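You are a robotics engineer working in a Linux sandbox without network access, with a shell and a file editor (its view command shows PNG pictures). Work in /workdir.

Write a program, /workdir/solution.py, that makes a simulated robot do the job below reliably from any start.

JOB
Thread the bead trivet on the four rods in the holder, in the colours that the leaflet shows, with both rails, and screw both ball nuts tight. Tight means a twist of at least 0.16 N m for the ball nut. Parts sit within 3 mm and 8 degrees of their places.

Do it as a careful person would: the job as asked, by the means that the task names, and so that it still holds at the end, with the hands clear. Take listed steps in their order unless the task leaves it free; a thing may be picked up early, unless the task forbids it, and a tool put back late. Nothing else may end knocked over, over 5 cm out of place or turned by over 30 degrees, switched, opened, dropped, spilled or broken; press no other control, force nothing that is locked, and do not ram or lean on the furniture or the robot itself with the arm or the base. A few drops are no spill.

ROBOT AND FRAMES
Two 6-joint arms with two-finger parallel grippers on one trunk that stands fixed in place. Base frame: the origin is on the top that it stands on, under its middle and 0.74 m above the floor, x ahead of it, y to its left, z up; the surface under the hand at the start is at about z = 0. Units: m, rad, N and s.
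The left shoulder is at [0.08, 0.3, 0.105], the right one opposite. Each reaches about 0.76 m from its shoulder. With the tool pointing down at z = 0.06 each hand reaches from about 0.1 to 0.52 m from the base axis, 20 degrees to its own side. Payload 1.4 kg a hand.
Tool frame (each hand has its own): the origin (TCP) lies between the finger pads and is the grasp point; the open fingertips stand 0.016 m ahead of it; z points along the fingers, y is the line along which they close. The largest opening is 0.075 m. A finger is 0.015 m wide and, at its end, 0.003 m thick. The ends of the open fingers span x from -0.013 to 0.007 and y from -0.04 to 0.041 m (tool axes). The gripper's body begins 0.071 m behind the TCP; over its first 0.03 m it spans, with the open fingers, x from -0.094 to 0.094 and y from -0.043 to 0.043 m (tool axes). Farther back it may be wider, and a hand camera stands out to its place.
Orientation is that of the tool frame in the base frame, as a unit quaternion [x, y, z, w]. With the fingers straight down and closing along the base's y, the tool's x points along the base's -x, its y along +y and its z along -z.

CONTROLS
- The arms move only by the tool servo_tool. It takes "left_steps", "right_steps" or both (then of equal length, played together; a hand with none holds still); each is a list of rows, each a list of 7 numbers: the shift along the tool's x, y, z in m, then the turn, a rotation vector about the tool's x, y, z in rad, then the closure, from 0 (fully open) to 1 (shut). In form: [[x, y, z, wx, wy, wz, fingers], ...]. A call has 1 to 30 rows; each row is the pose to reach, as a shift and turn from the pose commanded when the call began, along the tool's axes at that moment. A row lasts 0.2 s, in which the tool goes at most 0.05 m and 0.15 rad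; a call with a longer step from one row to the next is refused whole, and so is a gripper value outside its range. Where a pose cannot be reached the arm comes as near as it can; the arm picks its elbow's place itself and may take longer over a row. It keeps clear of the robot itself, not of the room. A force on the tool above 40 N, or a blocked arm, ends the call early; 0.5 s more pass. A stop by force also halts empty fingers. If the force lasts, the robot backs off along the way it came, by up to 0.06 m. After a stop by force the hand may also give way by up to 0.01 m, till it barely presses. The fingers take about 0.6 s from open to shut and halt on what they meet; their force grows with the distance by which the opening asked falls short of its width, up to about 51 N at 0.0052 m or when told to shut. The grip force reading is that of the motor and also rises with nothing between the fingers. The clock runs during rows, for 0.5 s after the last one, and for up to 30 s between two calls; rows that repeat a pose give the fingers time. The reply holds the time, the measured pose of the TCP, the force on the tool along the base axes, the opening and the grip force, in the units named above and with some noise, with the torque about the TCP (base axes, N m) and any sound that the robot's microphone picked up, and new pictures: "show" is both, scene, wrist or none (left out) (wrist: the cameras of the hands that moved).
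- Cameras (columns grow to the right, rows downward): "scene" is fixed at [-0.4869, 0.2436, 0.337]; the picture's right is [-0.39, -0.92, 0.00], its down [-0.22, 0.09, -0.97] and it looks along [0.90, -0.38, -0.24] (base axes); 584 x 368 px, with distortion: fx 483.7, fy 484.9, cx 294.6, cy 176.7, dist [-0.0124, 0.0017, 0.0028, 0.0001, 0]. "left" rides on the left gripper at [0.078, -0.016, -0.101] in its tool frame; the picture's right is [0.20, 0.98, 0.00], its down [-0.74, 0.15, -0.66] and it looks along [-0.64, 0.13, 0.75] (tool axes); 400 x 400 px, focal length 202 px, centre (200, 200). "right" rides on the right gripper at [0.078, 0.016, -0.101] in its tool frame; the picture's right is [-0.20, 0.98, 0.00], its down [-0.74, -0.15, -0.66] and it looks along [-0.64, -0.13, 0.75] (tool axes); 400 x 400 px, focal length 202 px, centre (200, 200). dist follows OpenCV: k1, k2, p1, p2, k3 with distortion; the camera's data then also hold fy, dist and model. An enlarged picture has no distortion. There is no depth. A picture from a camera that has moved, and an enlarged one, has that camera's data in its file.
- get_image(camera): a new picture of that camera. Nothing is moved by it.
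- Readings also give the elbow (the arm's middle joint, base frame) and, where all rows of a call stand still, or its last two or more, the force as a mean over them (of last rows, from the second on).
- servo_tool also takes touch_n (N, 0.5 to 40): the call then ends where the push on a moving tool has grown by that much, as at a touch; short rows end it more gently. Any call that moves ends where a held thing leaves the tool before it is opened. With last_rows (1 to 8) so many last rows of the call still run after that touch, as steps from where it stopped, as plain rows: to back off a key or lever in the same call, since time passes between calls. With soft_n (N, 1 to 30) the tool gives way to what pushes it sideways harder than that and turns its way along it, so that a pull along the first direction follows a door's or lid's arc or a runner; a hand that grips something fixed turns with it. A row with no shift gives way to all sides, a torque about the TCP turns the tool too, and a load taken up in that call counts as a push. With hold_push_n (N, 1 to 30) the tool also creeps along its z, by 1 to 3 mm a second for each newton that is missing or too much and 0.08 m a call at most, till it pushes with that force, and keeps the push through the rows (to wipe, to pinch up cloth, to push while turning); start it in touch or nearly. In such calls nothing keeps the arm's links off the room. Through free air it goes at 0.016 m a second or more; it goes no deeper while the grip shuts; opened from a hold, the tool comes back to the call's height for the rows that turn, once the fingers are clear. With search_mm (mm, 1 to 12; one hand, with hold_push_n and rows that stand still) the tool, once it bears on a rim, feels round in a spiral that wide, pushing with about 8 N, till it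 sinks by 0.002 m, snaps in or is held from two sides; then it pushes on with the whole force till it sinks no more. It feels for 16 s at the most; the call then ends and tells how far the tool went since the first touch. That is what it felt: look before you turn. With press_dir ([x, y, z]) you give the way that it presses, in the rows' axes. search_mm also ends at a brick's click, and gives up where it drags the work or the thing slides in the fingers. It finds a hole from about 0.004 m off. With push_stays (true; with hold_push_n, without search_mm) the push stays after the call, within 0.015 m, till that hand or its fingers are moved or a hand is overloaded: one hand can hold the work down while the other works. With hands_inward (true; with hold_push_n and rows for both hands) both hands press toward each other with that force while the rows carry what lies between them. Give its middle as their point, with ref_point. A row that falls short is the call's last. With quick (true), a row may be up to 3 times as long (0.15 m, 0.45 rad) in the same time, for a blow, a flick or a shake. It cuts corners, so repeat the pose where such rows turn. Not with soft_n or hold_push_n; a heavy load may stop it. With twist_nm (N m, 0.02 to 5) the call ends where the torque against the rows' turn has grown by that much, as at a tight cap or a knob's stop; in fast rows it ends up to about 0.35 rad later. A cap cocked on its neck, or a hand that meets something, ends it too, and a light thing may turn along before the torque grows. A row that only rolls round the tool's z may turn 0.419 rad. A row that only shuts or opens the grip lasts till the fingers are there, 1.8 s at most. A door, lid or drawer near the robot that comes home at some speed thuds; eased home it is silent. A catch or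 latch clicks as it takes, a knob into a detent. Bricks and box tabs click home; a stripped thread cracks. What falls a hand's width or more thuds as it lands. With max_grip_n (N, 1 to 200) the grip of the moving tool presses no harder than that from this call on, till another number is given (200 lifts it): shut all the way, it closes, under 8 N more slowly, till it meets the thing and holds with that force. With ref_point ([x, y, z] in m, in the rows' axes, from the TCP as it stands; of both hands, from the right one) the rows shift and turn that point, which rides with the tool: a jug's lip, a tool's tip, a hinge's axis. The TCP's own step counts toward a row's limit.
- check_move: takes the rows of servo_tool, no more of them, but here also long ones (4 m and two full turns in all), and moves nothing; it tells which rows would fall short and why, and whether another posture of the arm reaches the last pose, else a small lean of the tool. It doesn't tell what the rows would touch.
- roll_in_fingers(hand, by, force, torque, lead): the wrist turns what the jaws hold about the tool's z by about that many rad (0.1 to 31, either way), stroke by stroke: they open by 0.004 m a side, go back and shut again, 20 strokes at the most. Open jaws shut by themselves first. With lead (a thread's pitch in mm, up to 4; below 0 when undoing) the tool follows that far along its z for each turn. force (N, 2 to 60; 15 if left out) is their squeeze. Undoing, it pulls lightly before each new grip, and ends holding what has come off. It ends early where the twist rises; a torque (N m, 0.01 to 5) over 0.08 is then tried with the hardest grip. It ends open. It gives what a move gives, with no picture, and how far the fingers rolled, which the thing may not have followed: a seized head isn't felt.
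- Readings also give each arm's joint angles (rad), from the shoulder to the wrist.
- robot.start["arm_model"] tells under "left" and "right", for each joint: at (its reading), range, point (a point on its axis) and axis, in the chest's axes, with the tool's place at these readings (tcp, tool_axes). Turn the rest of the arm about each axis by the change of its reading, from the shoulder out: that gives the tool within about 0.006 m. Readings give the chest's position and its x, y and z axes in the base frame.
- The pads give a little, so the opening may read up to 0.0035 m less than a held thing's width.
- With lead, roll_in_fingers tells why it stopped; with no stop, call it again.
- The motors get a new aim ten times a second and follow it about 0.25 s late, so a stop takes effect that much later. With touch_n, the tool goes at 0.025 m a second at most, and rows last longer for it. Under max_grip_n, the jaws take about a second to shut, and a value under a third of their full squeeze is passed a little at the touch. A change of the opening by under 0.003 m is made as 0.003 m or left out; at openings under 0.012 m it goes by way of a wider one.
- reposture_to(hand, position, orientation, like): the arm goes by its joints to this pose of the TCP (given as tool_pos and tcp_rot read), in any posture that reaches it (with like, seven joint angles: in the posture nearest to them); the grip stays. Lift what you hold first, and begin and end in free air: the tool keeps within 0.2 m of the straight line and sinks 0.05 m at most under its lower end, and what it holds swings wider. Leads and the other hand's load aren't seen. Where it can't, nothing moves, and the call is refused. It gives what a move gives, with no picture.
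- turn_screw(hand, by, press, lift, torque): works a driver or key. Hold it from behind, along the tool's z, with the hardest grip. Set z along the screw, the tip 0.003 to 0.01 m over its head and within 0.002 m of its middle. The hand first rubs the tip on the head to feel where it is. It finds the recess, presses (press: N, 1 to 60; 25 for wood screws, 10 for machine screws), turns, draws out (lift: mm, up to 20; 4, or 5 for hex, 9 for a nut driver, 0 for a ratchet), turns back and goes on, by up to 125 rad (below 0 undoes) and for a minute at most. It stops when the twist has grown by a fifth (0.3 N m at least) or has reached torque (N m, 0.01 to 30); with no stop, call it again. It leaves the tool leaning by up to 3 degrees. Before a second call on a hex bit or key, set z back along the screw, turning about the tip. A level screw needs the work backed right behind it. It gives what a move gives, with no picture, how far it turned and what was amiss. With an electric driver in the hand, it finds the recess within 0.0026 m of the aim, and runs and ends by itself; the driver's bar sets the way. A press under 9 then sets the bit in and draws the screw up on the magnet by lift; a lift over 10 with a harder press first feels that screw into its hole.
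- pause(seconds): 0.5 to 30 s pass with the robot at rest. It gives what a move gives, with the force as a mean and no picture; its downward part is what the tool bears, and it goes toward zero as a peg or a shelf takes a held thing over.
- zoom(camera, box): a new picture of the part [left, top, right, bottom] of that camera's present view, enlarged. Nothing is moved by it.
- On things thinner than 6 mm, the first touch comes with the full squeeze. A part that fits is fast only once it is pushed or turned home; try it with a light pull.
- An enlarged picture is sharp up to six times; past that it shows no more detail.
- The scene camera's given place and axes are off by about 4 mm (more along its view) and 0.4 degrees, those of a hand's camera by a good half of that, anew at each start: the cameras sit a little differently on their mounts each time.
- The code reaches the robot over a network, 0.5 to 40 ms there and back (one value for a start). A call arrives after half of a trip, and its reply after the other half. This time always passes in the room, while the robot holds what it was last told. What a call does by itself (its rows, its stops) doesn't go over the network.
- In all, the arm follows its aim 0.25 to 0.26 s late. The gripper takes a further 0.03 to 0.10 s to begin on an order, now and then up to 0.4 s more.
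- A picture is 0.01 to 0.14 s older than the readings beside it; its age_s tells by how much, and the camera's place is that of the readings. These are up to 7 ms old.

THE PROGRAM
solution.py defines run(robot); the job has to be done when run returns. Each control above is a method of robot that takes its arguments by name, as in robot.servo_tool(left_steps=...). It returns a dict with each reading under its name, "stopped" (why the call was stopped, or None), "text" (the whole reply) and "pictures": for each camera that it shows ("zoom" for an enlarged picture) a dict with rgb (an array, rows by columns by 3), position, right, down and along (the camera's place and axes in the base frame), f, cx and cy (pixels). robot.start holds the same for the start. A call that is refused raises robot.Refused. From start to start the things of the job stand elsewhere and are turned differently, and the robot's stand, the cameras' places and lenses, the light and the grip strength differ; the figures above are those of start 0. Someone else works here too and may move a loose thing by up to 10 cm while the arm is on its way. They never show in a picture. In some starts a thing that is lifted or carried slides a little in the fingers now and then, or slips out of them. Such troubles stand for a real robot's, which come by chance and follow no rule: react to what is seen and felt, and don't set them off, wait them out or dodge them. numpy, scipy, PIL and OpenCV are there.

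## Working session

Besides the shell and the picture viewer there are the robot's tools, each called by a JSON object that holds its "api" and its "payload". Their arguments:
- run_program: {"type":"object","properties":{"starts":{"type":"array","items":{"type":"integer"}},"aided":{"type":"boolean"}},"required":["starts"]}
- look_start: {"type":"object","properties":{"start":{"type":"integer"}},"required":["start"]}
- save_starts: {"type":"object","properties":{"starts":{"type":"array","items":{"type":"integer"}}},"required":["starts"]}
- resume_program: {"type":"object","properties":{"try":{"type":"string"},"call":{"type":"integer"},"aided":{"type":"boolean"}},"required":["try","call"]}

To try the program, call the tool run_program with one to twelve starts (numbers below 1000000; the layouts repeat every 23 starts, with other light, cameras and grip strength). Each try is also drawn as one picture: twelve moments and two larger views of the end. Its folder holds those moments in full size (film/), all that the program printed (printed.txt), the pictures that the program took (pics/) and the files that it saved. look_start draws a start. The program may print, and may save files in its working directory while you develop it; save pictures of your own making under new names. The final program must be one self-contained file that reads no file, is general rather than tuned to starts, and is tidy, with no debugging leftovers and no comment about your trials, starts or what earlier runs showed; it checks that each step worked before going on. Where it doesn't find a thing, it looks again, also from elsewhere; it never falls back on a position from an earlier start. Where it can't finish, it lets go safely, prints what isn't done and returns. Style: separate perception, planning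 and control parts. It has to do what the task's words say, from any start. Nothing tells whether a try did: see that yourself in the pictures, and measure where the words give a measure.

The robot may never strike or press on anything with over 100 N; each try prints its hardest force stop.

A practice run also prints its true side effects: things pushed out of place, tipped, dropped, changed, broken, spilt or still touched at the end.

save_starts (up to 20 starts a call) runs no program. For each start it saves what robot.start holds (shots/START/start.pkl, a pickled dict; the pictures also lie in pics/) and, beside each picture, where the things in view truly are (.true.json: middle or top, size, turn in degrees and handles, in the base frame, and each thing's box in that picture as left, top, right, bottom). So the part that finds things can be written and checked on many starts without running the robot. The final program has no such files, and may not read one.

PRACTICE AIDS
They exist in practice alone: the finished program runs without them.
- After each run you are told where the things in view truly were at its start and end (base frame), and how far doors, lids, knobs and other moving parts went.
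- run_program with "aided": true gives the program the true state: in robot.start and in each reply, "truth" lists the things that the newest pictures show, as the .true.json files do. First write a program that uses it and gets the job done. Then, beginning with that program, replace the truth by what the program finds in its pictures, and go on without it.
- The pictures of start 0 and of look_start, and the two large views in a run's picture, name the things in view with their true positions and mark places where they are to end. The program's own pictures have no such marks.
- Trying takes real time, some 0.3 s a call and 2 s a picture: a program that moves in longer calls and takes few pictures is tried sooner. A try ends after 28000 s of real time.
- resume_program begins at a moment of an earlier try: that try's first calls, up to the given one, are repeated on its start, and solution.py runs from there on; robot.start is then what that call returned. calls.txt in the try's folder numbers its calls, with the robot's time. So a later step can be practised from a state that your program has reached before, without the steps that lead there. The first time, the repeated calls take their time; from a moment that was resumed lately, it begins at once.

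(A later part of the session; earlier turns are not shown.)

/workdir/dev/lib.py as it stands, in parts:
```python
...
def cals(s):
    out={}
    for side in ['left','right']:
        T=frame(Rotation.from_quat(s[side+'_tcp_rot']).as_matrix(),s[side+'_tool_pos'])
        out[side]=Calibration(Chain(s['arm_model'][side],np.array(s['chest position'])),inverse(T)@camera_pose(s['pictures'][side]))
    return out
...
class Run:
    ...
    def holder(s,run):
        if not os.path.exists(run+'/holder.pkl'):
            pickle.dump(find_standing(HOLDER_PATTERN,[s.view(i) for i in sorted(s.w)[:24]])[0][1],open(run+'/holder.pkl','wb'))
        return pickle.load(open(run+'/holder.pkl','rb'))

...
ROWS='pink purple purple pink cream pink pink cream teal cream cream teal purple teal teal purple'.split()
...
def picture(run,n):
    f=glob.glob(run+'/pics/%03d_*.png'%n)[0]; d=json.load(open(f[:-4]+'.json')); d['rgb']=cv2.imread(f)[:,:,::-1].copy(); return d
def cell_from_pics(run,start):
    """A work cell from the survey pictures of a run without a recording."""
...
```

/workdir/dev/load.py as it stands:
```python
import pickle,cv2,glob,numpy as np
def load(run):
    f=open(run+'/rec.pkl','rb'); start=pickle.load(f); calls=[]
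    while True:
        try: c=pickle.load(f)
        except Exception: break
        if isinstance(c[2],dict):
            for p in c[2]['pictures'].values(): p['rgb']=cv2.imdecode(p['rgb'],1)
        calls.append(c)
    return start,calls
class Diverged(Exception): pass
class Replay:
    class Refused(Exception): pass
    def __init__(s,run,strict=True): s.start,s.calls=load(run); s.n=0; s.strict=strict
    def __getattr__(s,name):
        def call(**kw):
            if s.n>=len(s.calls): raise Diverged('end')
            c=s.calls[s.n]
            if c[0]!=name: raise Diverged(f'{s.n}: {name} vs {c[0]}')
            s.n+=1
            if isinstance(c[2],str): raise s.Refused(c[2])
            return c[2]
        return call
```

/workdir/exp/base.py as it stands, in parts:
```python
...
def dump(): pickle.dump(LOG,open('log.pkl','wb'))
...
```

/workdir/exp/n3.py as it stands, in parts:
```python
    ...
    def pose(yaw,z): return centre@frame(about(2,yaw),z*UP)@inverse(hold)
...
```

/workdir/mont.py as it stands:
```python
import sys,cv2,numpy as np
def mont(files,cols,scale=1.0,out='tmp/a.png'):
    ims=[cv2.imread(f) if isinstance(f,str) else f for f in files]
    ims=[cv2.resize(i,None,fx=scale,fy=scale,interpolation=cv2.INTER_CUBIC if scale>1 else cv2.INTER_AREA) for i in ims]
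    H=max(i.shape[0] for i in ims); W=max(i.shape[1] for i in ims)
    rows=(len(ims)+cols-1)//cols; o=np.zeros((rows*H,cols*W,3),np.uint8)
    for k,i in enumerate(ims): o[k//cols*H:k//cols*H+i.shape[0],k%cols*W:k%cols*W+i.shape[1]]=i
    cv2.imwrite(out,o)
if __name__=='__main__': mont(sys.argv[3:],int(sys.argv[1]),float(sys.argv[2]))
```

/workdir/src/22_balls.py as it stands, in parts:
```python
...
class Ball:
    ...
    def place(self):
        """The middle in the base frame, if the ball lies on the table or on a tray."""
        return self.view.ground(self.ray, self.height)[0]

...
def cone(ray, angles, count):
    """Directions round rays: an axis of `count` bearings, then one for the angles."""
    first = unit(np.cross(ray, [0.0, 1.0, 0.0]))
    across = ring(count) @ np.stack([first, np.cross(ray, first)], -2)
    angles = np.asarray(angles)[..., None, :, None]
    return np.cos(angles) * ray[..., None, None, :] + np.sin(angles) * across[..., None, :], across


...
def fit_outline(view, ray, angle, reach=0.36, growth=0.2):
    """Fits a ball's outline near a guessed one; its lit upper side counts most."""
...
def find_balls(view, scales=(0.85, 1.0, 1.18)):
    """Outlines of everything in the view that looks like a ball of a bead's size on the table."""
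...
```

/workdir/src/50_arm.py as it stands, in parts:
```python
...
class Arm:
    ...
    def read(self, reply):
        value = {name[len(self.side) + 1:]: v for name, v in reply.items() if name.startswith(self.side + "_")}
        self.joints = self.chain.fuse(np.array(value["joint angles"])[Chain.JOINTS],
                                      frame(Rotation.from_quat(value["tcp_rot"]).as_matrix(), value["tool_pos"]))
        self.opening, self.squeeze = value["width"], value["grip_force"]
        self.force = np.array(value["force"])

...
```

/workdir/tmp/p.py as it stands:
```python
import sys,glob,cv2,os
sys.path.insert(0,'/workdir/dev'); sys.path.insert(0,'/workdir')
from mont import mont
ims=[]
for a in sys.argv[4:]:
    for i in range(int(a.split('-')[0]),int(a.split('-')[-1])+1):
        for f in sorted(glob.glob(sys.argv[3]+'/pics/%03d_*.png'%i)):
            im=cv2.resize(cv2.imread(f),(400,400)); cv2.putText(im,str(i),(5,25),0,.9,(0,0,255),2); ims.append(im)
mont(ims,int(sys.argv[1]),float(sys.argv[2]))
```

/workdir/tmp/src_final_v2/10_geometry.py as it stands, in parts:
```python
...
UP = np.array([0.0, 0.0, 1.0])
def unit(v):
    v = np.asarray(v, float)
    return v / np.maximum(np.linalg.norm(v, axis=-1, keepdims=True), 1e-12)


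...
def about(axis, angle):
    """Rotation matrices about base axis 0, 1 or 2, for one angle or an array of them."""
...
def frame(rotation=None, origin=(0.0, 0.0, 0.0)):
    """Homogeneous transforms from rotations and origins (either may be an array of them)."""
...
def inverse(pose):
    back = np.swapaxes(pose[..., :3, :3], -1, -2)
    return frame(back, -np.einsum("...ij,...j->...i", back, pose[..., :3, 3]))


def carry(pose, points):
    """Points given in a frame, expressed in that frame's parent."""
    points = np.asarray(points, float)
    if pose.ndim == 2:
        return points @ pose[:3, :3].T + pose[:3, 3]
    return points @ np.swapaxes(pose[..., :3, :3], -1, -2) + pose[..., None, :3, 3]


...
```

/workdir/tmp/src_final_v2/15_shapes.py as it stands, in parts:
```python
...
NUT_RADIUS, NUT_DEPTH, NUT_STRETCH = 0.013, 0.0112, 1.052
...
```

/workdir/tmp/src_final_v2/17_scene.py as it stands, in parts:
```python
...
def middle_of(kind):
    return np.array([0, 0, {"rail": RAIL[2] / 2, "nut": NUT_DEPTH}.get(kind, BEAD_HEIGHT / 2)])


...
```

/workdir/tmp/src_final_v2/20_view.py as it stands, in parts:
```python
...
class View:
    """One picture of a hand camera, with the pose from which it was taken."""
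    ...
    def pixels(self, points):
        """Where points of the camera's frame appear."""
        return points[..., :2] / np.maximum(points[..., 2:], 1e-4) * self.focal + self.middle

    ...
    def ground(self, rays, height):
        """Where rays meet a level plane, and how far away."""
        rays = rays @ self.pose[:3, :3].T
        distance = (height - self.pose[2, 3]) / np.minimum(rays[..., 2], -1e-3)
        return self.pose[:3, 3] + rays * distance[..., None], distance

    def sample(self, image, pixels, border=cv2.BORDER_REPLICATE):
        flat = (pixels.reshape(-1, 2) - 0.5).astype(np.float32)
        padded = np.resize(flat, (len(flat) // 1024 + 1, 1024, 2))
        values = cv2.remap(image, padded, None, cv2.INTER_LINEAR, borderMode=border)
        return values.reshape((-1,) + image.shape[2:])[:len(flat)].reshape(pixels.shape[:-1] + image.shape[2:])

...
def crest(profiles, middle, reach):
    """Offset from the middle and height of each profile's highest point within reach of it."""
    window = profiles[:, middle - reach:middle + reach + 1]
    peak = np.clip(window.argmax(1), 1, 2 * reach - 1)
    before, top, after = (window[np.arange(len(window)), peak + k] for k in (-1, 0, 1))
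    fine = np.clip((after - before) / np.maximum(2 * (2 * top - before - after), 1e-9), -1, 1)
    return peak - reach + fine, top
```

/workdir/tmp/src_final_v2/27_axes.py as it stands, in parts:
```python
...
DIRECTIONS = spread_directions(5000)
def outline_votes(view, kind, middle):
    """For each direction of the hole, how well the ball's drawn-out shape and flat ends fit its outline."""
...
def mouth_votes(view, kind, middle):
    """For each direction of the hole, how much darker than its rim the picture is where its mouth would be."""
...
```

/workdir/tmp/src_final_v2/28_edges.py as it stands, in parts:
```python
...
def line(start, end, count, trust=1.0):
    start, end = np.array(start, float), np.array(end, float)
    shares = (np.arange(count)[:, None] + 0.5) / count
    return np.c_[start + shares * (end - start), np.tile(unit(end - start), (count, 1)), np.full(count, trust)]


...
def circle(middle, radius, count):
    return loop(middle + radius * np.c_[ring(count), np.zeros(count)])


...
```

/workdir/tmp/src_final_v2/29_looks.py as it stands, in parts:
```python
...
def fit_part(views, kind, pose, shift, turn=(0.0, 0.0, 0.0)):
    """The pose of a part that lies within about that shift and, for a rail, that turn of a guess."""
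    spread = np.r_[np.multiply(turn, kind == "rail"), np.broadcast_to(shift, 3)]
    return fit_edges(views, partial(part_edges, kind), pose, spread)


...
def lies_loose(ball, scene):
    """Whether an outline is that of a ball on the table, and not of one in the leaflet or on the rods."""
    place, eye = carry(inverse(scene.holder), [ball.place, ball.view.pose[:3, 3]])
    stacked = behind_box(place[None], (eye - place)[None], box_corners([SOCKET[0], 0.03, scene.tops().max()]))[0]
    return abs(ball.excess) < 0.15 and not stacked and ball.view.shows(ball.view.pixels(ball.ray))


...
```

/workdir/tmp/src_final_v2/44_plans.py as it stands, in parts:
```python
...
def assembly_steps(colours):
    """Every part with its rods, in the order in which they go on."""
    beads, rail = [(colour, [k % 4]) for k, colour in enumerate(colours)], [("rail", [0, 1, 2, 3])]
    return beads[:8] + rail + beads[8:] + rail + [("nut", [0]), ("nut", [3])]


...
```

View /workdir/tmp/a.png

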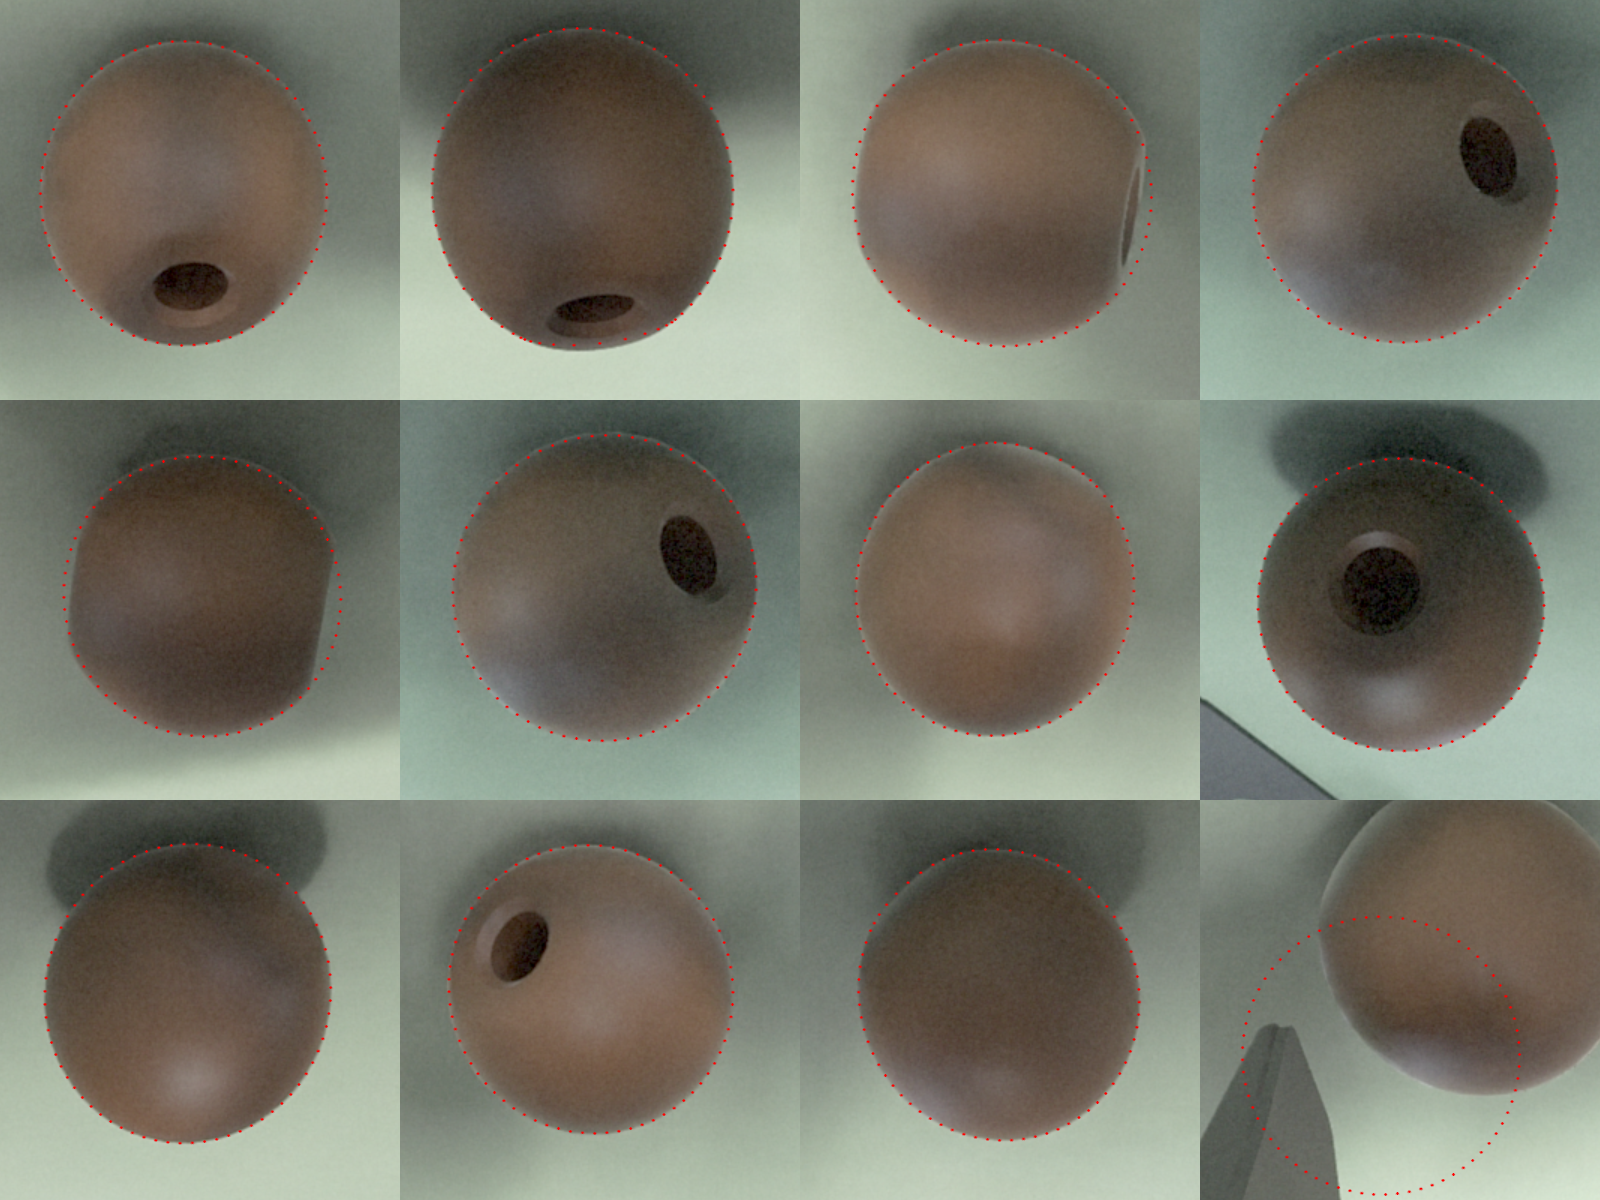

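```bash
cd /workdir && cat > tmp/nshape.py <<'E'
exec(open('/workdir/dev/lib.py').read())
run='runs/039_start64'
s=pickle.load(open('/workdir/shots/64/start.pkl','rb')); C=cals(s); K=pickle.load(open('tmp/cal64.pkl','rb'))
for k in C: C[k].values,C[k].mount=K[k]
A=[-.29,-.95,0]
data=[]
for n,side,w,ax in ((988,'left',.048,UP),(992,'left',.048,UP),(1054,'right',.048,-UP),(1073,'right',.036,-UP),(1080,'right',.036,-UP),(1099,'right',.048,A),(1106,'left',.048,A),(1113,'right',.048,A),(1120,'left',.048,A),(1127,'right',.048,A),(1135,'left',.036,A),(1142,'right',.036,A),(1157,'right',.048,[-.83,.55,0]),(1165,'right',.036,[-.83,.55,0])):
    v=View(picture(run,n),C[side],w)
    ray=v.rays(np.array([200.,200.])); d=v.ground(ray,.013)[1]
    b=fit_outline(v,ray,np.arcsin(.013/d))
    f=np.linspace(.8,1.15,141)
    dirs,across=cone(b.ray,b.angle*f,120); px=v.pixels(dirs)
    col=ndimage.gaussian_filter(v.sample(v.lab,px),(0.3,3.0,0),order=(0,1,0),mode='nearest')
    off,h=crest(np.linalg.norm(col,axis=2),70,66)
    ang=b.angle*(f[70]+off*(f[1]-f[0]))
    rays=np.cos(ang)[:,None]*b.ray+np.sin(ang)[:,None]*across
    data.append((n,v,rays@v.pose[:3,:3].T,v.pose[:3,3]+v.pose[:3,:3]@b.ray*.013/np.sin(b.angle),unit(ax)))
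def res(x):
    st,lo,hi=x[:3]; out=[]
    for k,(n,v,rays,c0,a0) in enumerate(data):
        p=x[3+6*k:9+6*k]; c=c0+p[:3]*1e-3; a=unit(a0+p[3:]); eye=v.pose[:3,3]
        t=((c-eye)@rays.T)[:,None]+np.linspace(-.012,.012,241); P=eye+t[...,None]*rays[:,None]-c
        z=P@a; r=np.sqrt(np.maximum((P**2).sum(-1)-z**2,0))
        d=np.maximum.reduce([np.hypot(r,z/st)-.013,z-hi*1e-3,-z-lo*1e-3]).min(1)
        out+= [d/5e-5, p[3:]/(0.02 if abs(a0[2])>.5 else np.array([.2,.2,.02]))]
    return np.concatenate(out)
from scipy.sparse import lil_matrix
S=lil_matrix((123*len(data),3+6*len(data)))
for k in range(len(data)): S[123*k:123*k+123,:3]=1; S[123*k:123*k+123,3+6*k:9+6*k]=1
r=least_squares(res,np.r_[1.05,11.5,11.5,np.zeros(6*len(data))],loss='cauchy',jac_sparsity=S,diff_step=None,max_nfev=80,x_scale=np.r_[.02,.3,.3,np.tile([.3,.3,.3,.03,.03,.03],len(data))])
print(r.x[:3])
for k,(n,v,rays,c0,a0) in enumerate(data):
    p=r.x[3+6*k:9+6*k]; print(n,(c0+p[:3]*1e-3)*1e3,unit(a0+p[3:]),'%.3f'%(np.median(np.abs(r.fun[123*k:123*k+120]))*.05))
E
python3 tmp/nshape.py; grep -n "NUT_DEPTH\|NUT_STRETCH\|NUT_RADIUS\|height_of\|NUT_TRAVEL" src/*.py
```

```text
[ 1.0577 11.594  12.3049]
988 [208.1615 -72.2062  13.9895] [ 0.0004 -0.0093  1.    ] 0.066
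992 [209.2551 -72.4033  14.4906] [ 0.0002 -0.0065  1.    ] 0.086
1054 [160.724  -70.683   13.2556] [-0.0026 -0.0107 -0.9999] 0.098
1073 [160.0096 -70.982   14.5871] [-0.002   0.0014 -1.    ] 0.022
1080 [160.4696 -71.5551  14.58  ] [-0.0087  0.0071 -0.9999] 0.028
1099 [ 140.1146 -159.3567   11.681 ] [-0.3035 -0.9527 -0.0126] 0.473
1106 [ 130.7121 -151.6002   19.0798] [-0.2808 -0.9598 -0.0033] 0.208
1113 [ 145.6541 -159.5732    7.2444] [-0.323  -0.9464 -0.0055] 0.296
1120 [ 130.6622 -151.6346   19.4396] [-0.2911 -0.9567 -0.0075] 0.266
1127 [ 136.5056 -157.7264   15.3465] [-0.2805 -0.9598 -0.0098] 0.070
1135 [ 132.0995 -154.3246   17.5442] [-0.2945 -0.9556 -0.0045] 0.029
1142 [ 137.5556 -159.3818   15.8843] [-0.2715 -0.9624 -0.0114] 0.070
1157 [ 168.9351 -239.0675   15.2755] [-0.8308  0.5565 -0.0105] 0.145
1165 [ 167.272  -237.1974   14.5594] [-0.8307  0.5566 -0.0144] 0.046
src/15_shapes.py:9:NUT_RADIUS, NUT_DEPTH, NUT_STRETCH = 0.013, 0.0112, 1.052
src/17_scene.py:25:    return np.array([0, 0, {"rail": RAIL[2] / 2, "nut": NUT_DEPTH}.get(kind, BEAD_HEIGHT / 2)])
src/17_scene.py:28:def height_of(kind):
src/17_scene.py:29:    return {"rail": RAIL[2], "nut": NUT_DEPTH + NUT_RADIUS * NUT_STRETCH}.get(kind, BEAD_HEIGHT)
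src/17_scene.py:33:    return {"rail": RAIL[1], "nut": 2 * NUT_RADIUS}.get(kind, 2 * BEAD_RADIUS)
src/17_scene.py:37:    return NUT_STRETCH if kind == "nut" else BEAD_STRETCH
src/17_scene.py:51:        return np.array([SOCKET[2] + sum(height_of(kind) for kind, rods in self.threaded if rod in rods)
src/17_scene.py:59:            tops[rods] += height_of(kind)
src/22_balls.py:23:        return NUT_RADIUS if self.kind == "nut" else BEAD_RADIUS
src/22_balls.py:27:        return NUT_DEPTH if self.kind == "nut" else TRAY_HEIGHT + BEAD_HEIGHT / 2
src/27_axes.py:16:    heights = np.linspace(-middle_of(kind)[2], height_of(kind) - middle_of(kind)[2], 80)
src/28_edges.py:40:    height = np.clip(points[:, 2], -middle[2] / stretch[2], (height_of(kind) - middle[2]) / stretch[2])
src/62_skills.py:190:NUT_TRAVEL = 0.0065
src/62_skills.py:221:    nut = Part("nut", scene.holder @ shifted(seat, NUT_TRAVEL / 2 * UP))
src/62_skills.py:236:    most = (NUT_TRAVEL / THREAD_LEAD + 1) * 2 * np.pi / (stroke.first - stroke.last)
```

```bash
cd /workdir && ls runs/039_start80/pics | grep png | sort -n | awk -F_ '$1>960' | tr '\n' ' ' | sed 's/.png//g'; echo;  awk '{ if ($4!=p) {if (p=="check_move" && n>3) printf "%s:%s ", s, n; s=$1; n=0; p=$4}; n++ }' runs/039_start80/calls.txt
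```

```text
971_zoom 985_zoom 998_zoom 1012_zoom 1022_zoom 1029_zoom 1037_zoom 1038_zoom 1042_left 1045_left 1048_left 1051_left 1052_zoom 1053_zoom 1056_left 1057_zoom 1058_zoom 1061_left 1062_zoom 1063_zoom 1068_right 1071_right 1074_right 1077_right 1078_zoom 1079_zoom 1083_right 1084_zoom 1085_zoom 1088_right 1089_zoom 1090_zoom 1095_left 1098_left 1101_left 1104_left 1105_zoom 1106_zoom 1109_left 1110_zoom 1111_zoom 1114_left 1115_zoom 1116_zoom 1121_right 1124_right 1127_right 1130_right 1131_zoom 1132_zoom 1136_right 1137_zoom 1138_zoom 1141_right 1142_zoom 1143_zoom 1148_left 1151_left 1154_left 1157_left 1158_zoom 1159_zoom 1162_left 1163_zoom 1164_zoom 1167_left 1168_zoom 1169_zoom 1174_right 1177_right 1180_right 1183_right 1184_zoom 1185_zoom 1188_right 1189_zoom 1190_zoom 1193_right 1194_zoom 1195_zoom 1201_left 1204_left 1207_left 1210_left 1211_zoom 1212_zoom 1215_left 1216_zoom 1217_zoom 1220_left 1221_zoom 1222_zoom 1227_right 1230_right 1233_right 1236_right 1237_zoom 1238_zoom 1241_right 1242_zoom 1243_zoom 1246_right 1247_zoom 1248_zoom 1254_left 1257_left 1260_left 1263_left 1264_zoom 1265_zoom 1268_left 1269_zoom 1270_zoom 1273_left 1274_zoom 1275_zoom 1280_right 1283_right 1286_right 1289_right 1290_zoom 1291_zoom 1294_right 1295_zoom 1296_zoom 1299_right 1300_zoom 1301_zoom 1306_left 1309_left 1312_left 1316_left 1317_zoom 1318_zoom 1321_left 1322_zoom 1323_zoom 1326_left 1327_zoom 1328_zoom 1333_right 1336_right 1339_right 1342_right 1343_zoom 1344_zoom 1347_right 1348_zoom 1349_zoom 1352_right 1353_zoom 1354_zoom 1359_left 1362_left 1365_left 1368_left 1369_zoom 1370_zoom 1373_left 1374_zoom 1375_zoom 1378_left 1379_zoom 1380_zoom 1385_right 1389_right 1392_right 1395_right 1396_zoom 1397_zoom 1400_right 1401_zoom 1402_zoom 1405_right 1406_zoom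 1407_zoom 1412_left 1415_left 1418_left 1421_left 1422_zoom 1423_zoom 1426_left 1427_zoom 1428_zoom 1431_left 1432_zoom 1433_zoom 1438_right 1441_right 1444_right 1447_right 1448_zoom 1449_zoom 1452_right 1453_zoom 1454_zoom 1457_right 1458_zoom 1459_zoom 1465_right 1466_zoom 1476_zoom 1481_zoom 1485_zoom 1496_left 1497_zoom 1501_zoom 1505_zoom 1512_zoom 1518_zoom 1519_zoom 1539_zoom 1540_zoom 1542_zoom 1543_zoom 1547_zoom 1550_zoom 1551_zoom 1553_zoom 1556_zoom 1569_zoom 1583_zoom 1596_zoom 1609_zoom 1623_zoom 1629_zoom 1635_zoom 1643_zoom 1644_zoom 
```

```bash
cd /workdir && python3 tmp/p.py 6 0.62 runs/039_start80 1048-1090 1438-1497
```

```text
(no output)
```

View /workdir/tmp/a.png

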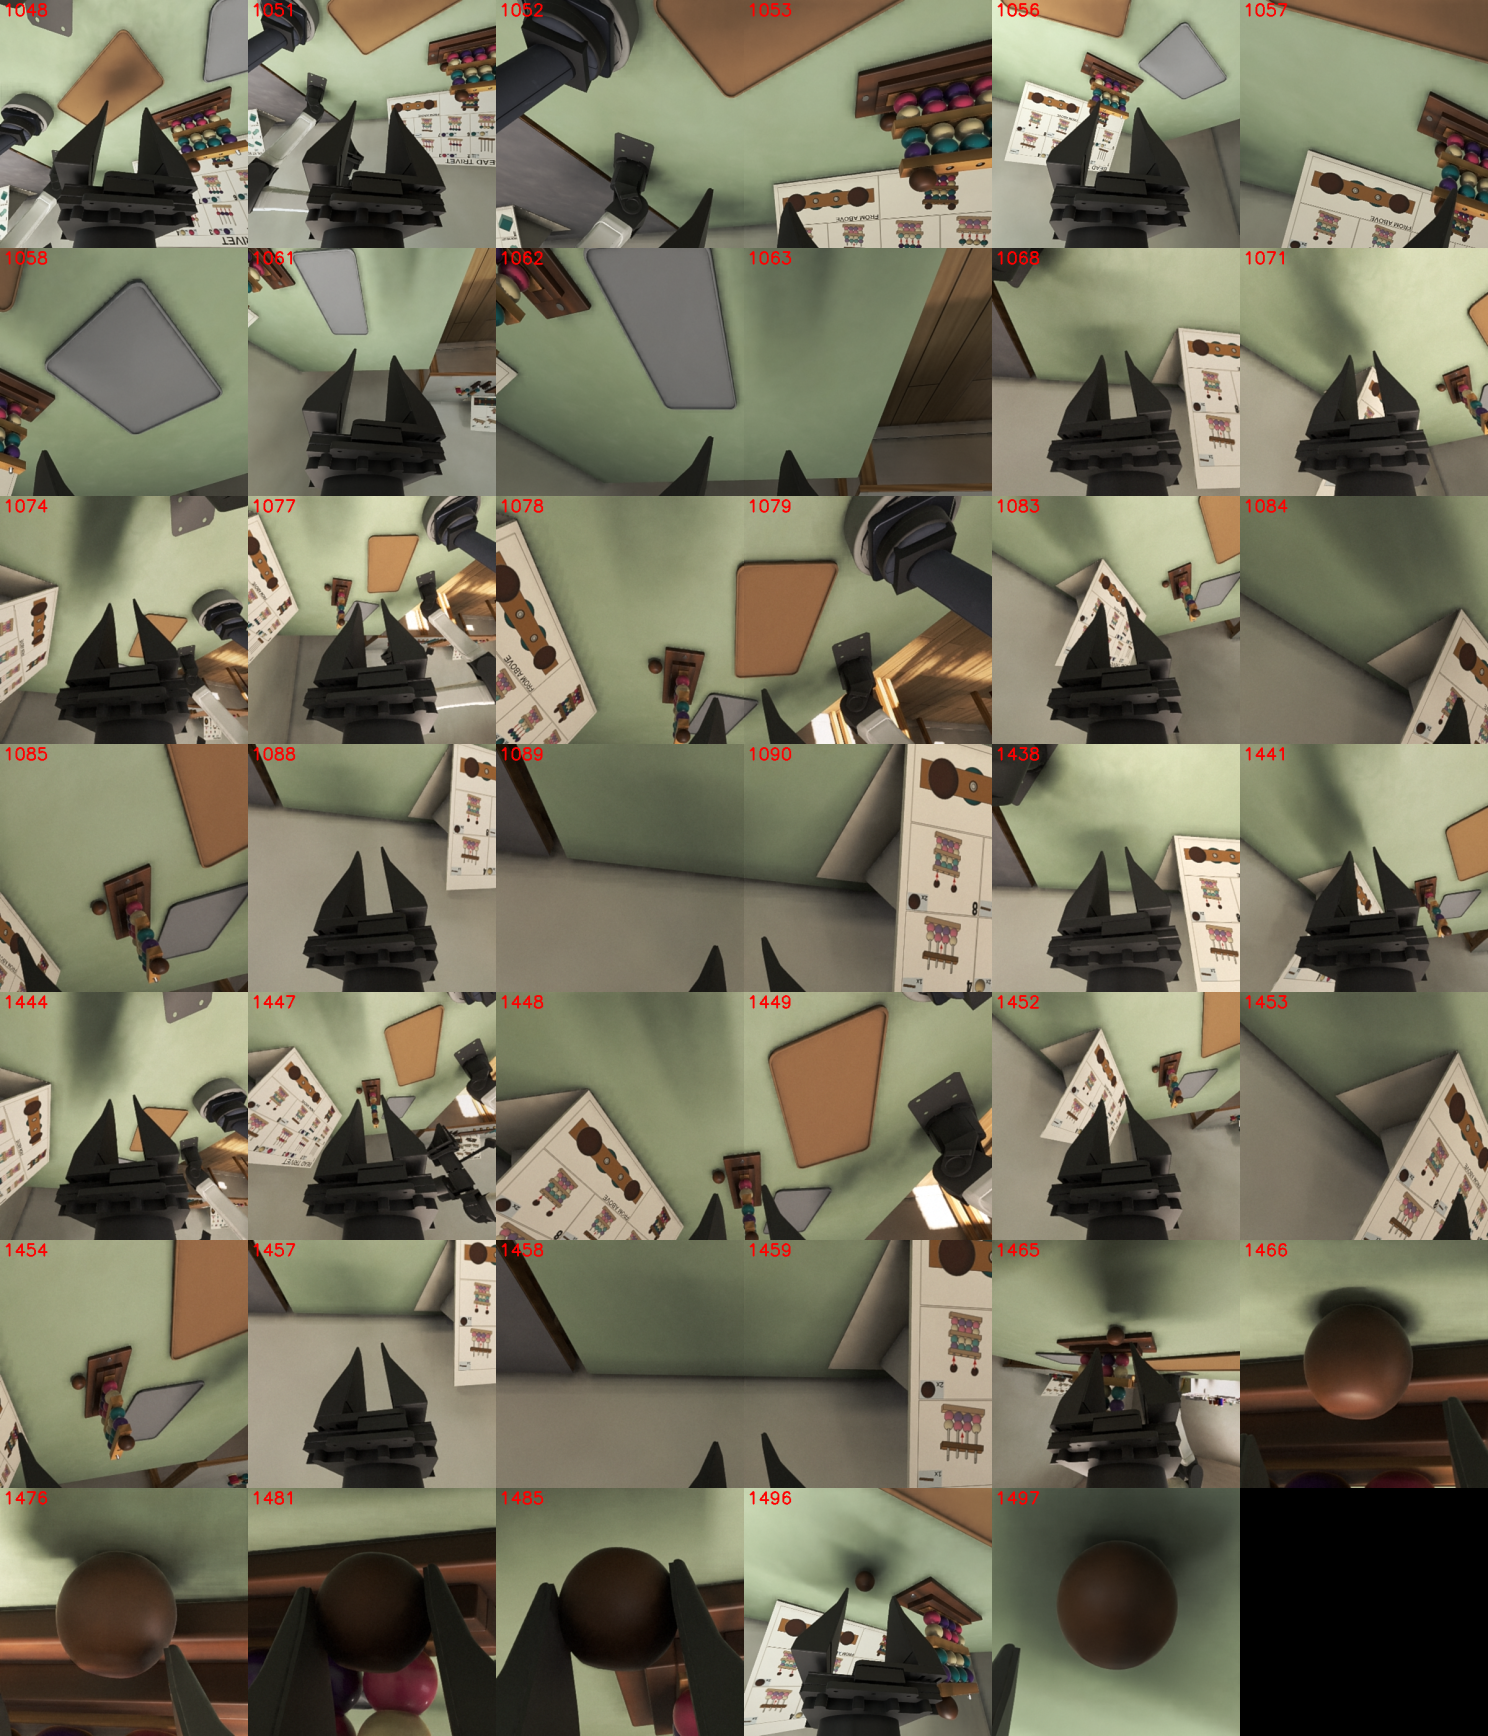

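```bash
cd /workdir && cat > tmp/n80.py <<'E'
exec(open('/workdir/dev/lib.py').read())
run='runs/039_start80'
cell=cell_from_pics(run,80)
pickle.dump({a.side:(a.calibration.values,a.calibration.mount) for a in cell.arms}|{'H':cell.scene.holder,'L':cell.scene.leaflet,'bare':cell.scene.bare},open('tmp/cal80.pkl','wb'))
sc=cell.scene
print([(p.kind,*(p.place[:2]*1e3).round().astype(int).tolist()) for p in sc.loose if p.kind in('nut','rail')], sc.holder[:3,3])
steps=assembly_steps(ROWS); sc.threaded=steps[:19]
ns=sorted(int(f.split('/')[-1].split('_')[0]) for f in glob.glob(run+'/pics/*.png'))
side=0
for n in ns:
    f=glob.glob(run+'/pics/%03d_*.png'%n)[0]
    if 'left' in f: side=0
    if 'right' in f: side=1
    if not (1040<n<1145 or 1430<n<1466 or n<45) or side==0: continue
    v=View(picture(run,n),cell.arms[side].calibration,.033 if n>100 else .075)
    for b in find_balls(v):
        if b.kind in('nut','cream') and np.linalg.norm(b.place-sc.holder[:3,3])<.15: print(n,b.kind,b.place*1e3,'sup %.2f ex %.2f'%(b.support,b.excess),lies_loose(b,sc),carry(inverse(sc.holder),b.place)*1e3)
E
python3 tmp/n80.py
```

```text
misfit 0.0011675660636089964
[('rail', 168, -149), ('rail', 626, 230), ('nut', 396, 53), ('nut', 431, -9)] [0.3926 0.1239 0.    ]
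37 nut [430.7172  -9.196   11.2   ] sup 0.93 ex -0.09 True [ -67.4438 -120.8553   11.2   ]
37 nut [397.6396  52.7523  11.2   ] sup 0.85 ex -0.10 True [-46.8675 -53.7112  11.2   ]
38 nut [430.3215  -9.4018  11.2   ] sup 0.94 ex -0.04 True [ -67.8688 -120.72     11.2   ]
38 nut [396.7878  52.0734  11.2   ] sup 0.94 ex -0.04 True [-47.9495 -53.5863  11.2   ]
41 nut [430.6654  -9.1288  11.2   ] sup 0.83 ex -0.09 True [ -67.4327 -120.7712   11.2   ]
41 nut [397.5534  52.7526  11.2   ] sup 0.71 ex -0.06 True [-46.9281 -53.6499  11.2   ]
43 nut [430.9281  -9.0348  11.2   ] sup 0.94 ex -0.04 True [ -67.1808 -120.8911   11.2   ]
43 nut [397.6389  52.6078  11.2   ] sup 0.92 ex -0.03 True [-46.9704 -53.8126  11.2   ]
1071 nut [395.8313  55.2234  11.2   ] sup 0.66 ex -0.06 True [-46.3916 -50.6863  11.2   ]
1077 nut [394.6469  52.5225  11.2   ] sup 0.72 ex -0.08 True [-49.1415 -51.752   11.2   ]
1078 nut [394.6546  52.2069  11.2   ] sup 0.96 ex -0.04 True [-49.3597 -51.9801  11.2   ]
1085 nut [398.9099  52.2317  11.2   ] sup 0.96 ex -0.03 True [-46.3404 -54.9788  11.2   ]
1124 nut [396.5525  56.1735  11.2   ] sup 0.65 ex -0.07 True [-45.2094 -50.5273  11.2   ]
1130 nut [399.0741  53.9629  11.2   ] sup 0.87 ex -0.07 True [-44.9975 -53.874   11.2   ]
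1131 nut [399.6329  54.1642  11.2   ] sup 0.94 ex -0.04 True [-44.4607 -54.1281  11.2   ]
1136 nut [398.2709  54.8463  11.2   ] sup 0.75 ex -0.09 True [-44.9379 -52.6815  11.2   ]
1138 nut [397.7691  54.2804  11.2   ] sup 0.94 ex -0.03 True [-45.693 -52.725  11.2  ]
1447 nut [397.8431  52.686   11.2   ] sup 0.86 ex -0.09 True [-46.7709 -53.9022  11.2   ]
1448 nut [397.3989  52.5843  11.2   ] sup 0.93 ex -0.04 True [-47.1564 -53.6591  11.2   ]
1454 nut [397.6313  54.9824  11.2   ] sup 0.74 ex -0.06 True [-45.2927 -52.1322  11.2   ]
1465 nut [392.1452  65.8141  11.2   ] sup 0.68 ex 0.07 True [-41.485  -40.6029  11.2   ]
```

```bash
cd /workdir && cat > tmp/nshape2.py <<'E'
exec(open('/workdir/tmp/nshape.py').read().split('def res')[0])
# support-function fit: distance of the centre from each outline ray against the support of the shape
def support(st,lo,hi,s):
    h=np.linspace(-lo,hi,200); w=np.sqrt(np.maximum(13**2-(h/st)**2,0))
    return (np.outer(np.sqrt(1-s**2),w)+np.outer(s,h)).max(1)
D=[]
for n,v,rays,c0,a0 in data:
    eye=v.pose[:3,3]; t=unit(np.roll(rays,-4,0)-np.roll(rays,4,0)); nr=unit(np.cross(t,rays)); nr*=np.sign(((eye+rays*.1-c0)*nr).sum(1))[:,None]
    nr=unit(ndimage.gaussian_filter1d(nr,0.7,0,mode='wrap')); nr=unit(nr-(nr*rays).sum(1)[:,None]*rays)
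    D.append((nr,(eye-c0)*1e3,a0))
def res(x):
    out=[]
    for k,(nr,e,a0) in enumerate(D):
        p=x[3+6*k:9+6*k]; a=unit(a0+p[3:])
        out+=[(nr@(e-p[:3])-support(*x[:3],np.clip(nr@a,-1,1)))/.05,p[3:]/(0.02 if abs(a0[2])>.5 else np.array([.2,.2,.02]))]
    return np.concatenate(out)
x=np.r_[1.05,11.5,11.8,np.zeros(6*len(D))]
for fs in (6,2,1):
    r=least_squares(res,x,loss='cauchy',f_scale=fs,max_nfev=25); x=r.x; print(x[:3],r.cost)
for k,(n,v,rays,c0,a0) in enumerate(data):
    p=r.x[3+6*k:9+6*k]; print(n,(c0+p[:3]*1e-3)*1e3,unit(a0+p[3:]),'%.3f'%(np.median(np.abs(r.fun[123*k:123*k+120]))*.05))
E
time python3 tmp/nshape2.py
```

```text
[ 1.0688 10.6365 12.6732] 9923.060172851445
[ 1.0634 10.5863 12.6369] 2752.7937654671996
[ 1.0645 10.625  12.6393] 1132.131520307698
988 [207.8471 -71.6586  14.4068] [ 0.0092 -0.0067  0.9999] 0.029
992 [208.6705 -71.4589  15.0192] [ 0.058  -0.0794  0.9952] 0.032
1054 [160.1254 -71.5103  14.022 ] [-0.0014  0.01   -0.9999] 0.039
1073 [159.7621 -71.0796  14.7116] [ 0.1205  0.0886 -0.9888] 0.025
1080 [160.4722 -71.5479  14.5745] [ 0.1187  0.0709 -0.9904] 0.032
1099 [ 136.2773 -158.4109   15.5555] [-0.4107 -0.9094 -0.0652] 0.087
1106 [ 131.2414 -153.3501   17.7831] [-0.0656 -0.9547 -0.2901] 0.053
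1113 [ 142.7411 -158.8743    9.6675] [-0.368  -0.9253 -0.0915] 0.071
1120 [ 131.8965 -153.2724   17.5722] [-0.0853 -0.969  -0.2317] 0.053
1127 [ 136.491  -157.7728   15.3877] [-0.1019 -0.9947 -0.0139] 0.043
1135 [ 132.1186 -154.2994   17.5764] [-0.3241 -0.9389 -0.1158] 0.025
1142 [ 136.8013 -157.99     15.0758] [-0.1153 -0.9811 -0.1552] 0.020
1157 [ 168.2753 -237.9243   14.1661] [-0.7015  0.6731 -0.234 ] 0.034
1165 [ 167.3583 -237.3592   14.3646] [-0.7918  0.6086 -0.0507] 0.033
real	0m7.279s
user	0m12.317s
sys	0m0.088s
```

```bash
cd /workdir && cat > tmp/nshape3.py <<'E'
exec(open('/workdir/tmp/nshape.py').read().split('def res')[0])
import matplotlib; matplotlib.use('Agg'); import matplotlib.pyplot as plt
E
python3 -c "import matplotlib" 2>&1; cat > tmp/nshape3.py <<'E'
exec(open('/workdir/tmp/nshape.py').read().split('def res')[0])
ims=[]
for n,v,rays,c0,a0 in data:
    if n not in(1099,1113): continue
    eye=v.pose[:3,3]; s=unit(c0-eye); a=unit(a0-(a0@s)*s); b=np.cross(s,a)
    best=None
    for ang in np.radians(np.arange(-12,12,.25)):
        a2=np.cos(ang)*a+np.sin(ang)*b; b2=np.cross(s,a2)
        P=np.c_[rays@a2,rays@b2]/(rays@s)[:,None]
        P[:,1]-=(P[:,1].max()+P[:,1].min())/2
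        e=np.median(cKDTree(P).query(P*[1,-1])[0])
        dense=np.vstack([P+(np.roll(P,1,0)-P)*t for t in np.linspace(0,1,20)])
        e=np.mean(np.minimum(cKDTree(dense).query(P*[1,-1])[0],.002))
        if best is None or e<best[0]: best=(e,P,ang)
    P=best[1]; P=P/np.percentile(np.abs(P[:,1]),97)*13; P[:,0]-=(np.percentile(P[:,0],97)+np.percentile(P[:,0],3))/2
    print(n,'facing',a0@s,'ang',np.degrees(best[2]),'len',np.ptp(P[:,0]),'scale dist',)
    o=np.argsort(P[:,0]); print(np.round(np.c_[P[o,0],abs(P[o,1])],2)[::2].tolist())
    im=np.full((760,760,3),255,np.uint8)
    for k in range(-14,15,2): cv2.line(im,(380+k*26,0),(380+k*26,760),(220,220,220)); cv2.line(im,(0,380+k*26),(760,380+k*26),(220,220,220))
    cv2.circle(im,(380,380),13*26,(0,200,0),1)
    for p in P: cv2.circle(im,tuple((380+p*26).astype(int)),2,(0,0,255),-1); cv2.circle(im,tuple((380+p*[1,-1]*26).astype(int)),2,(255,0,0),-1)
    ims.append(im)
mont(ims,2,1)
E
python3 tmp/nshape3.py
```

```text
Traceback (most recent call last):
  File "<string>", line 1, in <module>
    import matplotlib
ModuleNotFoundError: No module named 'matplotlib'
1099 facing -0.05121442357027056 ang 7.0 len 24.868564568001396 scale dist
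[[-12.45, 4.82], [-12.37, 1.27], [-12.36, 0.68], [-12.35, 5.56], [-12.29, 1.92], [-12.23, 3.27], [-12.16, 3.93], [-12.01, 6.81], [-11.8, 5.94], [-11.59, 7.39], [-11.55, 7.63], [-11.42, 4.38], [-10.93, 8.08], [-10.61, 8.77], [-9.84, 9.05], [-9.53, 9.76], [-8.93, 10.2], [-8.33, 10.61], [-7.72, 11.01], [-7.1, 11.38], [-6.43, 11.67], [-5.79, 12.01], [-5.12, 12.33], [-4.47, 12.5], [-3.81, 12.62], [-3.16, 12.75], [-2.5, 12.85], [-1.85, 12.94], [-1.2, 13.0], [-0.54, 13.01], [0.11, 13.0], [0.76, 12.95], [1.41, 12.88], [2.05, 12.76], [2.68, 12.6], [3.33, 12.52], [3.97, 12.31], [4.65, 12.1], [5.29, 11.8], [5.92, 11.5], [6.51, 11.12], [7.1, 10.74], [7.71, 10.39], [8.14, 9.81], [8.62, 9.31], [9.17, 8.89], [9.71, 8.45], [10.17, 7.93], [10.58, 7.37], [10.97, 6.8], [11.34, 6.21], [11.59, 5.56], [11.82, 4.91], [11.97, 4.28], [12.14, 3.64], [12.2, 2.9], [12.26, 3.0], [12.34, 1.69], [12.37, 1.04], [12.4, 0.39]]
1113 facing -0.14630103633081532 ang 8.25 len 24.351359177414025 scale dist
[[-12.16, 5.42], [-12.13, 0.49], [-12.12, 3.36], [-12.1, 3.15], [-12.09, 3.86], [-12.08, 4.71], [-12.07, 1.12], [-12.06, 4.59], [-12.05, 5.41], [-12.05, 6.15], [-11.55, 7.45], [-10.87, 8.67], [-10.21, 9.04], [-9.82, 9.07], [-9.26, 10.04], [-8.46, 6.07], [-7.71, 6.17], [-7.12, 8.04], [-6.88, 6.87], [-6.38, 8.03], [-5.73, 12.0], [-5.11, 12.21], [-4.92, 12.14], [-4.49, 12.43], [-3.54, 12.62], [-3.23, 12.73], [-2.6, 12.89], [-1.89, 11.46], [-1.02, 9.29], [-0.48, 9.27], [0.05, 9.53], [0.79, 13.04], [1.24, 12.94], [1.87, 12.86], [2.5, 12.77], [3.41, 11.69], [4.32, 12.18], [4.38, 10.44], [5.46, 11.62], [6.02, 11.33], [6.67, 11.17], [7.19, 10.79], [7.57, 10.71], [8.05, 9.02], [8.22, 10.02], [8.77, 9.66], [9.25, 9.21], [10.16, 8.24], [10.64, 7.79], [11.04, 7.26], [11.43, 6.52], [11.77, 5.9], [11.81, 5.41], [11.89, 4.4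], [12.0, 4.09], [12.05, 1.51], [12.11, 2.79], [12.11, 0.24], [12.12, 1.69], [12.16, 0.4]]
```

```bash
cd /workdir && python3 - <<'E'
def sub(f,a,b):
    s=open(f).read(); assert s.count(a)==1,(f,a,s.count(a)); open(f,'w').write(s.replace(a,b))
sub('src/15_shapes.py','NUT_RADIUS, NUT_DEPTH, NUT_STRETCH = 0.013, 0.0112, 1.052','NUT_RADIUS, NUT_HEIGHT, NUT_DEPTH, NUT_STRETCH = 0.013, 0.024, 0.0112, 1.052')
sub('src/17_scene.py','"nut": NUT_DEPTH + NUT_RADIUS * NUT_STRETCH}','"nut": NUT_HEIGHT}')
E
cat > tmp/nax.py <<'E'
exec(open('/workdir/tmp/nshape.py').read().split('def res')[0])
az=np.radians(np.arange(0,360,15))
for n,v,rays,c0,a0 in data:
    f=fit_part([v],'nut',frame(None,c0-middle_of('nut')),0.004); mid=carry(f.pose,middle_of('nut'))
    for m in (mid,c0)[:2]:
        ov,mv=outline_votes(v,'nut',m),mouth_votes(v,'nut',m); t=ov+mv
        def at(d,x): return x[DIRECTIONS@d>.995].max()
        print(n,'sup %.2f'%f.support,'best',DIRECTIONS[t.argmax()].round(2),'%.2f'%t.max(),'true %.2f(%.2f)'%(at(a0,t),at(a0,mv)),'up %.2f dn %.2f'%(at(UP,t),at(-UP,t)),' '.join('%2d'%(100*at(about(2,a)@(a0 if abs(a0[2])<.5 else np.array([1.,0,0])),t)) for a in az))
E
python3 tmp/nax.py
```

```text
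988 sup 0.86 best [-0.44  0.85 -0.27] 0.84 true 0.83(-0.00) up 0.83 dn 0.53  1 33 33 34 35 38 53 72 79 68 52 39 33 34 33 31  6 10 21 47 53 36  9 -12
988 sup 0.86 best [-0.45  0.83 -0.33] 0.81 true 0.79(-0.00) up 0.79 dn 0.44  3 33 29 34 38 40 54 70 74 63 48 37 36 37 33 36  9  2 26 38 37 18 -5 -11
992 sup 0.75 best [ 0.13 -0.16  0.98] 0.82 true 0.79(-0.00) up 0.79 dn 0.54 -15 29 35 34 26 31 40 54 63 57 43 33 28 34 33 27 -1 -3 22 28 31 13 -11 -14
992 sup 0.75 best [ 0.13 -0.16  0.98] 0.81 true 0.79(-0.00) up 0.79 dn 0.58 -11 28 34 33 29 32 42 54 61 54 44 33 26 33 28 27  1 -4 14 24 27 10 -9 -16
1054 sup 0.78 best [-0.06 -0.07 -1.  ] 1.51 true 1.51(0.70) up 0.82 dn 1.51 -20 -11 22 45 39  0 -16 -13 19 34 32 32 34 45 62 78 77 62 45 36 37 34 35 30
1054 sup 0.78 best [-0.02 -0.04 -1.  ] 1.43 true 1.43(0.70) up 0.77 dn 1.43 -20 -17 14 38 38  4 -6 -7 21 33 29 33 29 39 54 69 72 65 49 37 35 32 32 22
1073 sup 0.75 best [-0.11 -0.05 -0.99] 1.29 true 1.06(0.44) up 0.72 dn 1.06 -9 -3  8 21 19  0  1 33 29 35 33 43 55 67 69 60 48 37 38 33 37 15 -13 -7
1073 sup 0.75 best [-0.02  0.01 -1.  ] 1.40 true 1.40(0.66) up 0.76 dn 1.40 -9 -5  6 13 14 -9 -8 29 29 36 31 41 52 64 65 55 42 32 34 34 36 15 -14 -11
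1080 sup 0.50 best [-0.14 -0.02 -0.99] 0.79 true 0.57(0.00) up 0.58 dn 0.57 -18 -19 -16  2  6 -2 13 38 36 26 32 41 47 50 48 43 34 26 26 37 32  6 -12 -11
1080 sup 0.50 best [-0.06 -0.02 -1.  ] 1.16 true 1.16(0.55) up 0.60 dn 1.16 -15 -21 -4  7 13  7 13 35 37 34 34 42 49 53 53 50 46 41 37 34 36  9 -10 -12
1099 sup 0.42 best [-0.34 -0.94 -0.04] 0.66 true 0.66(-0.00) up 0.53 dn 0.44 66 56 28 -7 -4 -7 -6 -7 -8 -11  8 55 49 48 45 46 49 50 48 49 51 48 47 57
1099 sup 0.42 best [-0.31 -0.95 -0.01] 0.67 true 0.67(-0.00) up 0.50 dn 0.37 66 58 28 -4 -4 -4 -3 -2 -7 -8 15 57 52 48 41 43 44 47 48 48 50 49 50 58
1106 sup 0.49 best [-0.3  -0.92 -0.25] 1.39 true 0.30(-0.41) up 0.44 dn 0.37 29 18 -20 -7 -8 -22 -23  9 49 47 56 70 70 66 54 46 42 39 35 42 48 42 48 62
1106 sup 0.49 best [-0.25 -0.95 -0.18] 1.40 true 0.54(-0.18) up 0.52 dn 0.42 53 31 -5  0 -8 -15 -13 10 46 46 52 68 72 74 63 54 46 42 40 44 49 40 49 74
1113 sup 0.29 best [0.26 0.85 0.45] 0.49 true 0.43(-0.00) up 0.35 dn 0.27 43 45 32 -9 -21 -29 -14 -18 -16 -11 -5 21 35 26 27 29 30 33 35 35 36 38 39 40
1113 sup 0.29 best [-0.19 -0.98 -0.11] 0.48 true 0.40(-0.00) up 0.31 dn 0.21 40 43 30 -6 -21 -13 -4 -14 -20 -21 -10 15 26 27 26 27 29 30 30 30 27 30 34 37
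1120 sup 0.40 best [-0.32 -0.93 -0.2 ] 1.42 true 0.78(0.08) up 0.45 dn 0.40 77 31 -7 -16 -15 -26 -18  0 41 42 56 72 72 63 53 46 39 34 33 42 49 48 63 82
1120 sup 0.40 best [-0.23 -0.94 -0.24] 1.41 true 0.59(-0.12) up 0.48 dn 0.41 59 31 -4 -12 -10 -23 -22  7 43 43 53 69 72 71 60 49 43 40 37 42 51 44 55 77
1127 sup 0.62 best [0.32 0.42 0.85] 0.87 true 0.76(-0.00) up 0.68 dn 0.22 75 79 64 44 32 29 33 39 39 39 24 24 43 43 14 -28 -23 -8 10 33 38 43 48 60
1127 sup 0.62 best [0.27 0.43 0.86] 0.84 true 0.75(-0.00) up 0.72 dn 0.27 74 80 69 50 37 32 34 40 40 37 25 30 32 37 11 -17 -16 -4  6 30 35 43 50 58
1135 sup 0.54 best [-0.25 -0.93 -0.28] 1.45 true 0.16(-0.62) up 0.51 dn 0.01 16 22 -4 14 26 42 37 46 48 59 70 77 78 72 58 46 44 34 42 29 24 34 34 43
1135 sup 0.54 best [-0.28 -0.94 -0.22] 1.48 true 0.28(-0.52) up 0.51 dn 0.06 28 18 16 12 25 45 37 46 48 60 71 78 79 75 61 49 48 36 43 26 22 22 27 48
1142 sup 0.51 best [-0.18 -0.95 -0.26] 0.85 true 0.69(-0.00) up 0.46 dn -0.22 68 78 66 51 41 37 34 36 41 39 24 12 36 57 22 -20 -13 -1  3  8 42 41 50 54
1142 sup 0.51 best [-0.2  -0.93 -0.3 ] 0.90 true 0.74(-0.00) up 0.43 dn -0.25 74 79 64 50 42 38 33 34 42 41 33 27 34 42 15 -15 -5 10 12 16 42 41 52 60
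1157 sup 0.61 best [-0.81  0.55 -0.19] 1.46 true 0.90(0.10) up 0.61 dn 0.17 89  3 31 45 44 45 35 39 44 50 65 81 80 62 58 52 49 39 12  5  2  6 37 74
1157 sup 0.61 best [-0.81  0.55 -0.19] 1.45 true 0.85(0.06) up 0.59 dn 0.17 85 17 34 46 45 46 36 39 43 49 63 80 81 62 56 49 48 37 16  9  5  6 30 78
1165 sup 0.43 best [ 0.58 -0.01  0.81] 0.80 true 0.73(-0.00) up 0.53 dn 0.06 72 56 44 41 39 34  2 11  1  0  7 31 32 11 11 32 34 35 30 30 34 43 56 69
1165 sup 0.43 best [ 0.58 -0.01  0.81] 0.79 true 0.73(-0.00) up 0.52 dn 0.09 73 60 46 36 37 33  5 13  5  0  5 23 32 17 17 31 29 31 30 31 34 43 55 69
```

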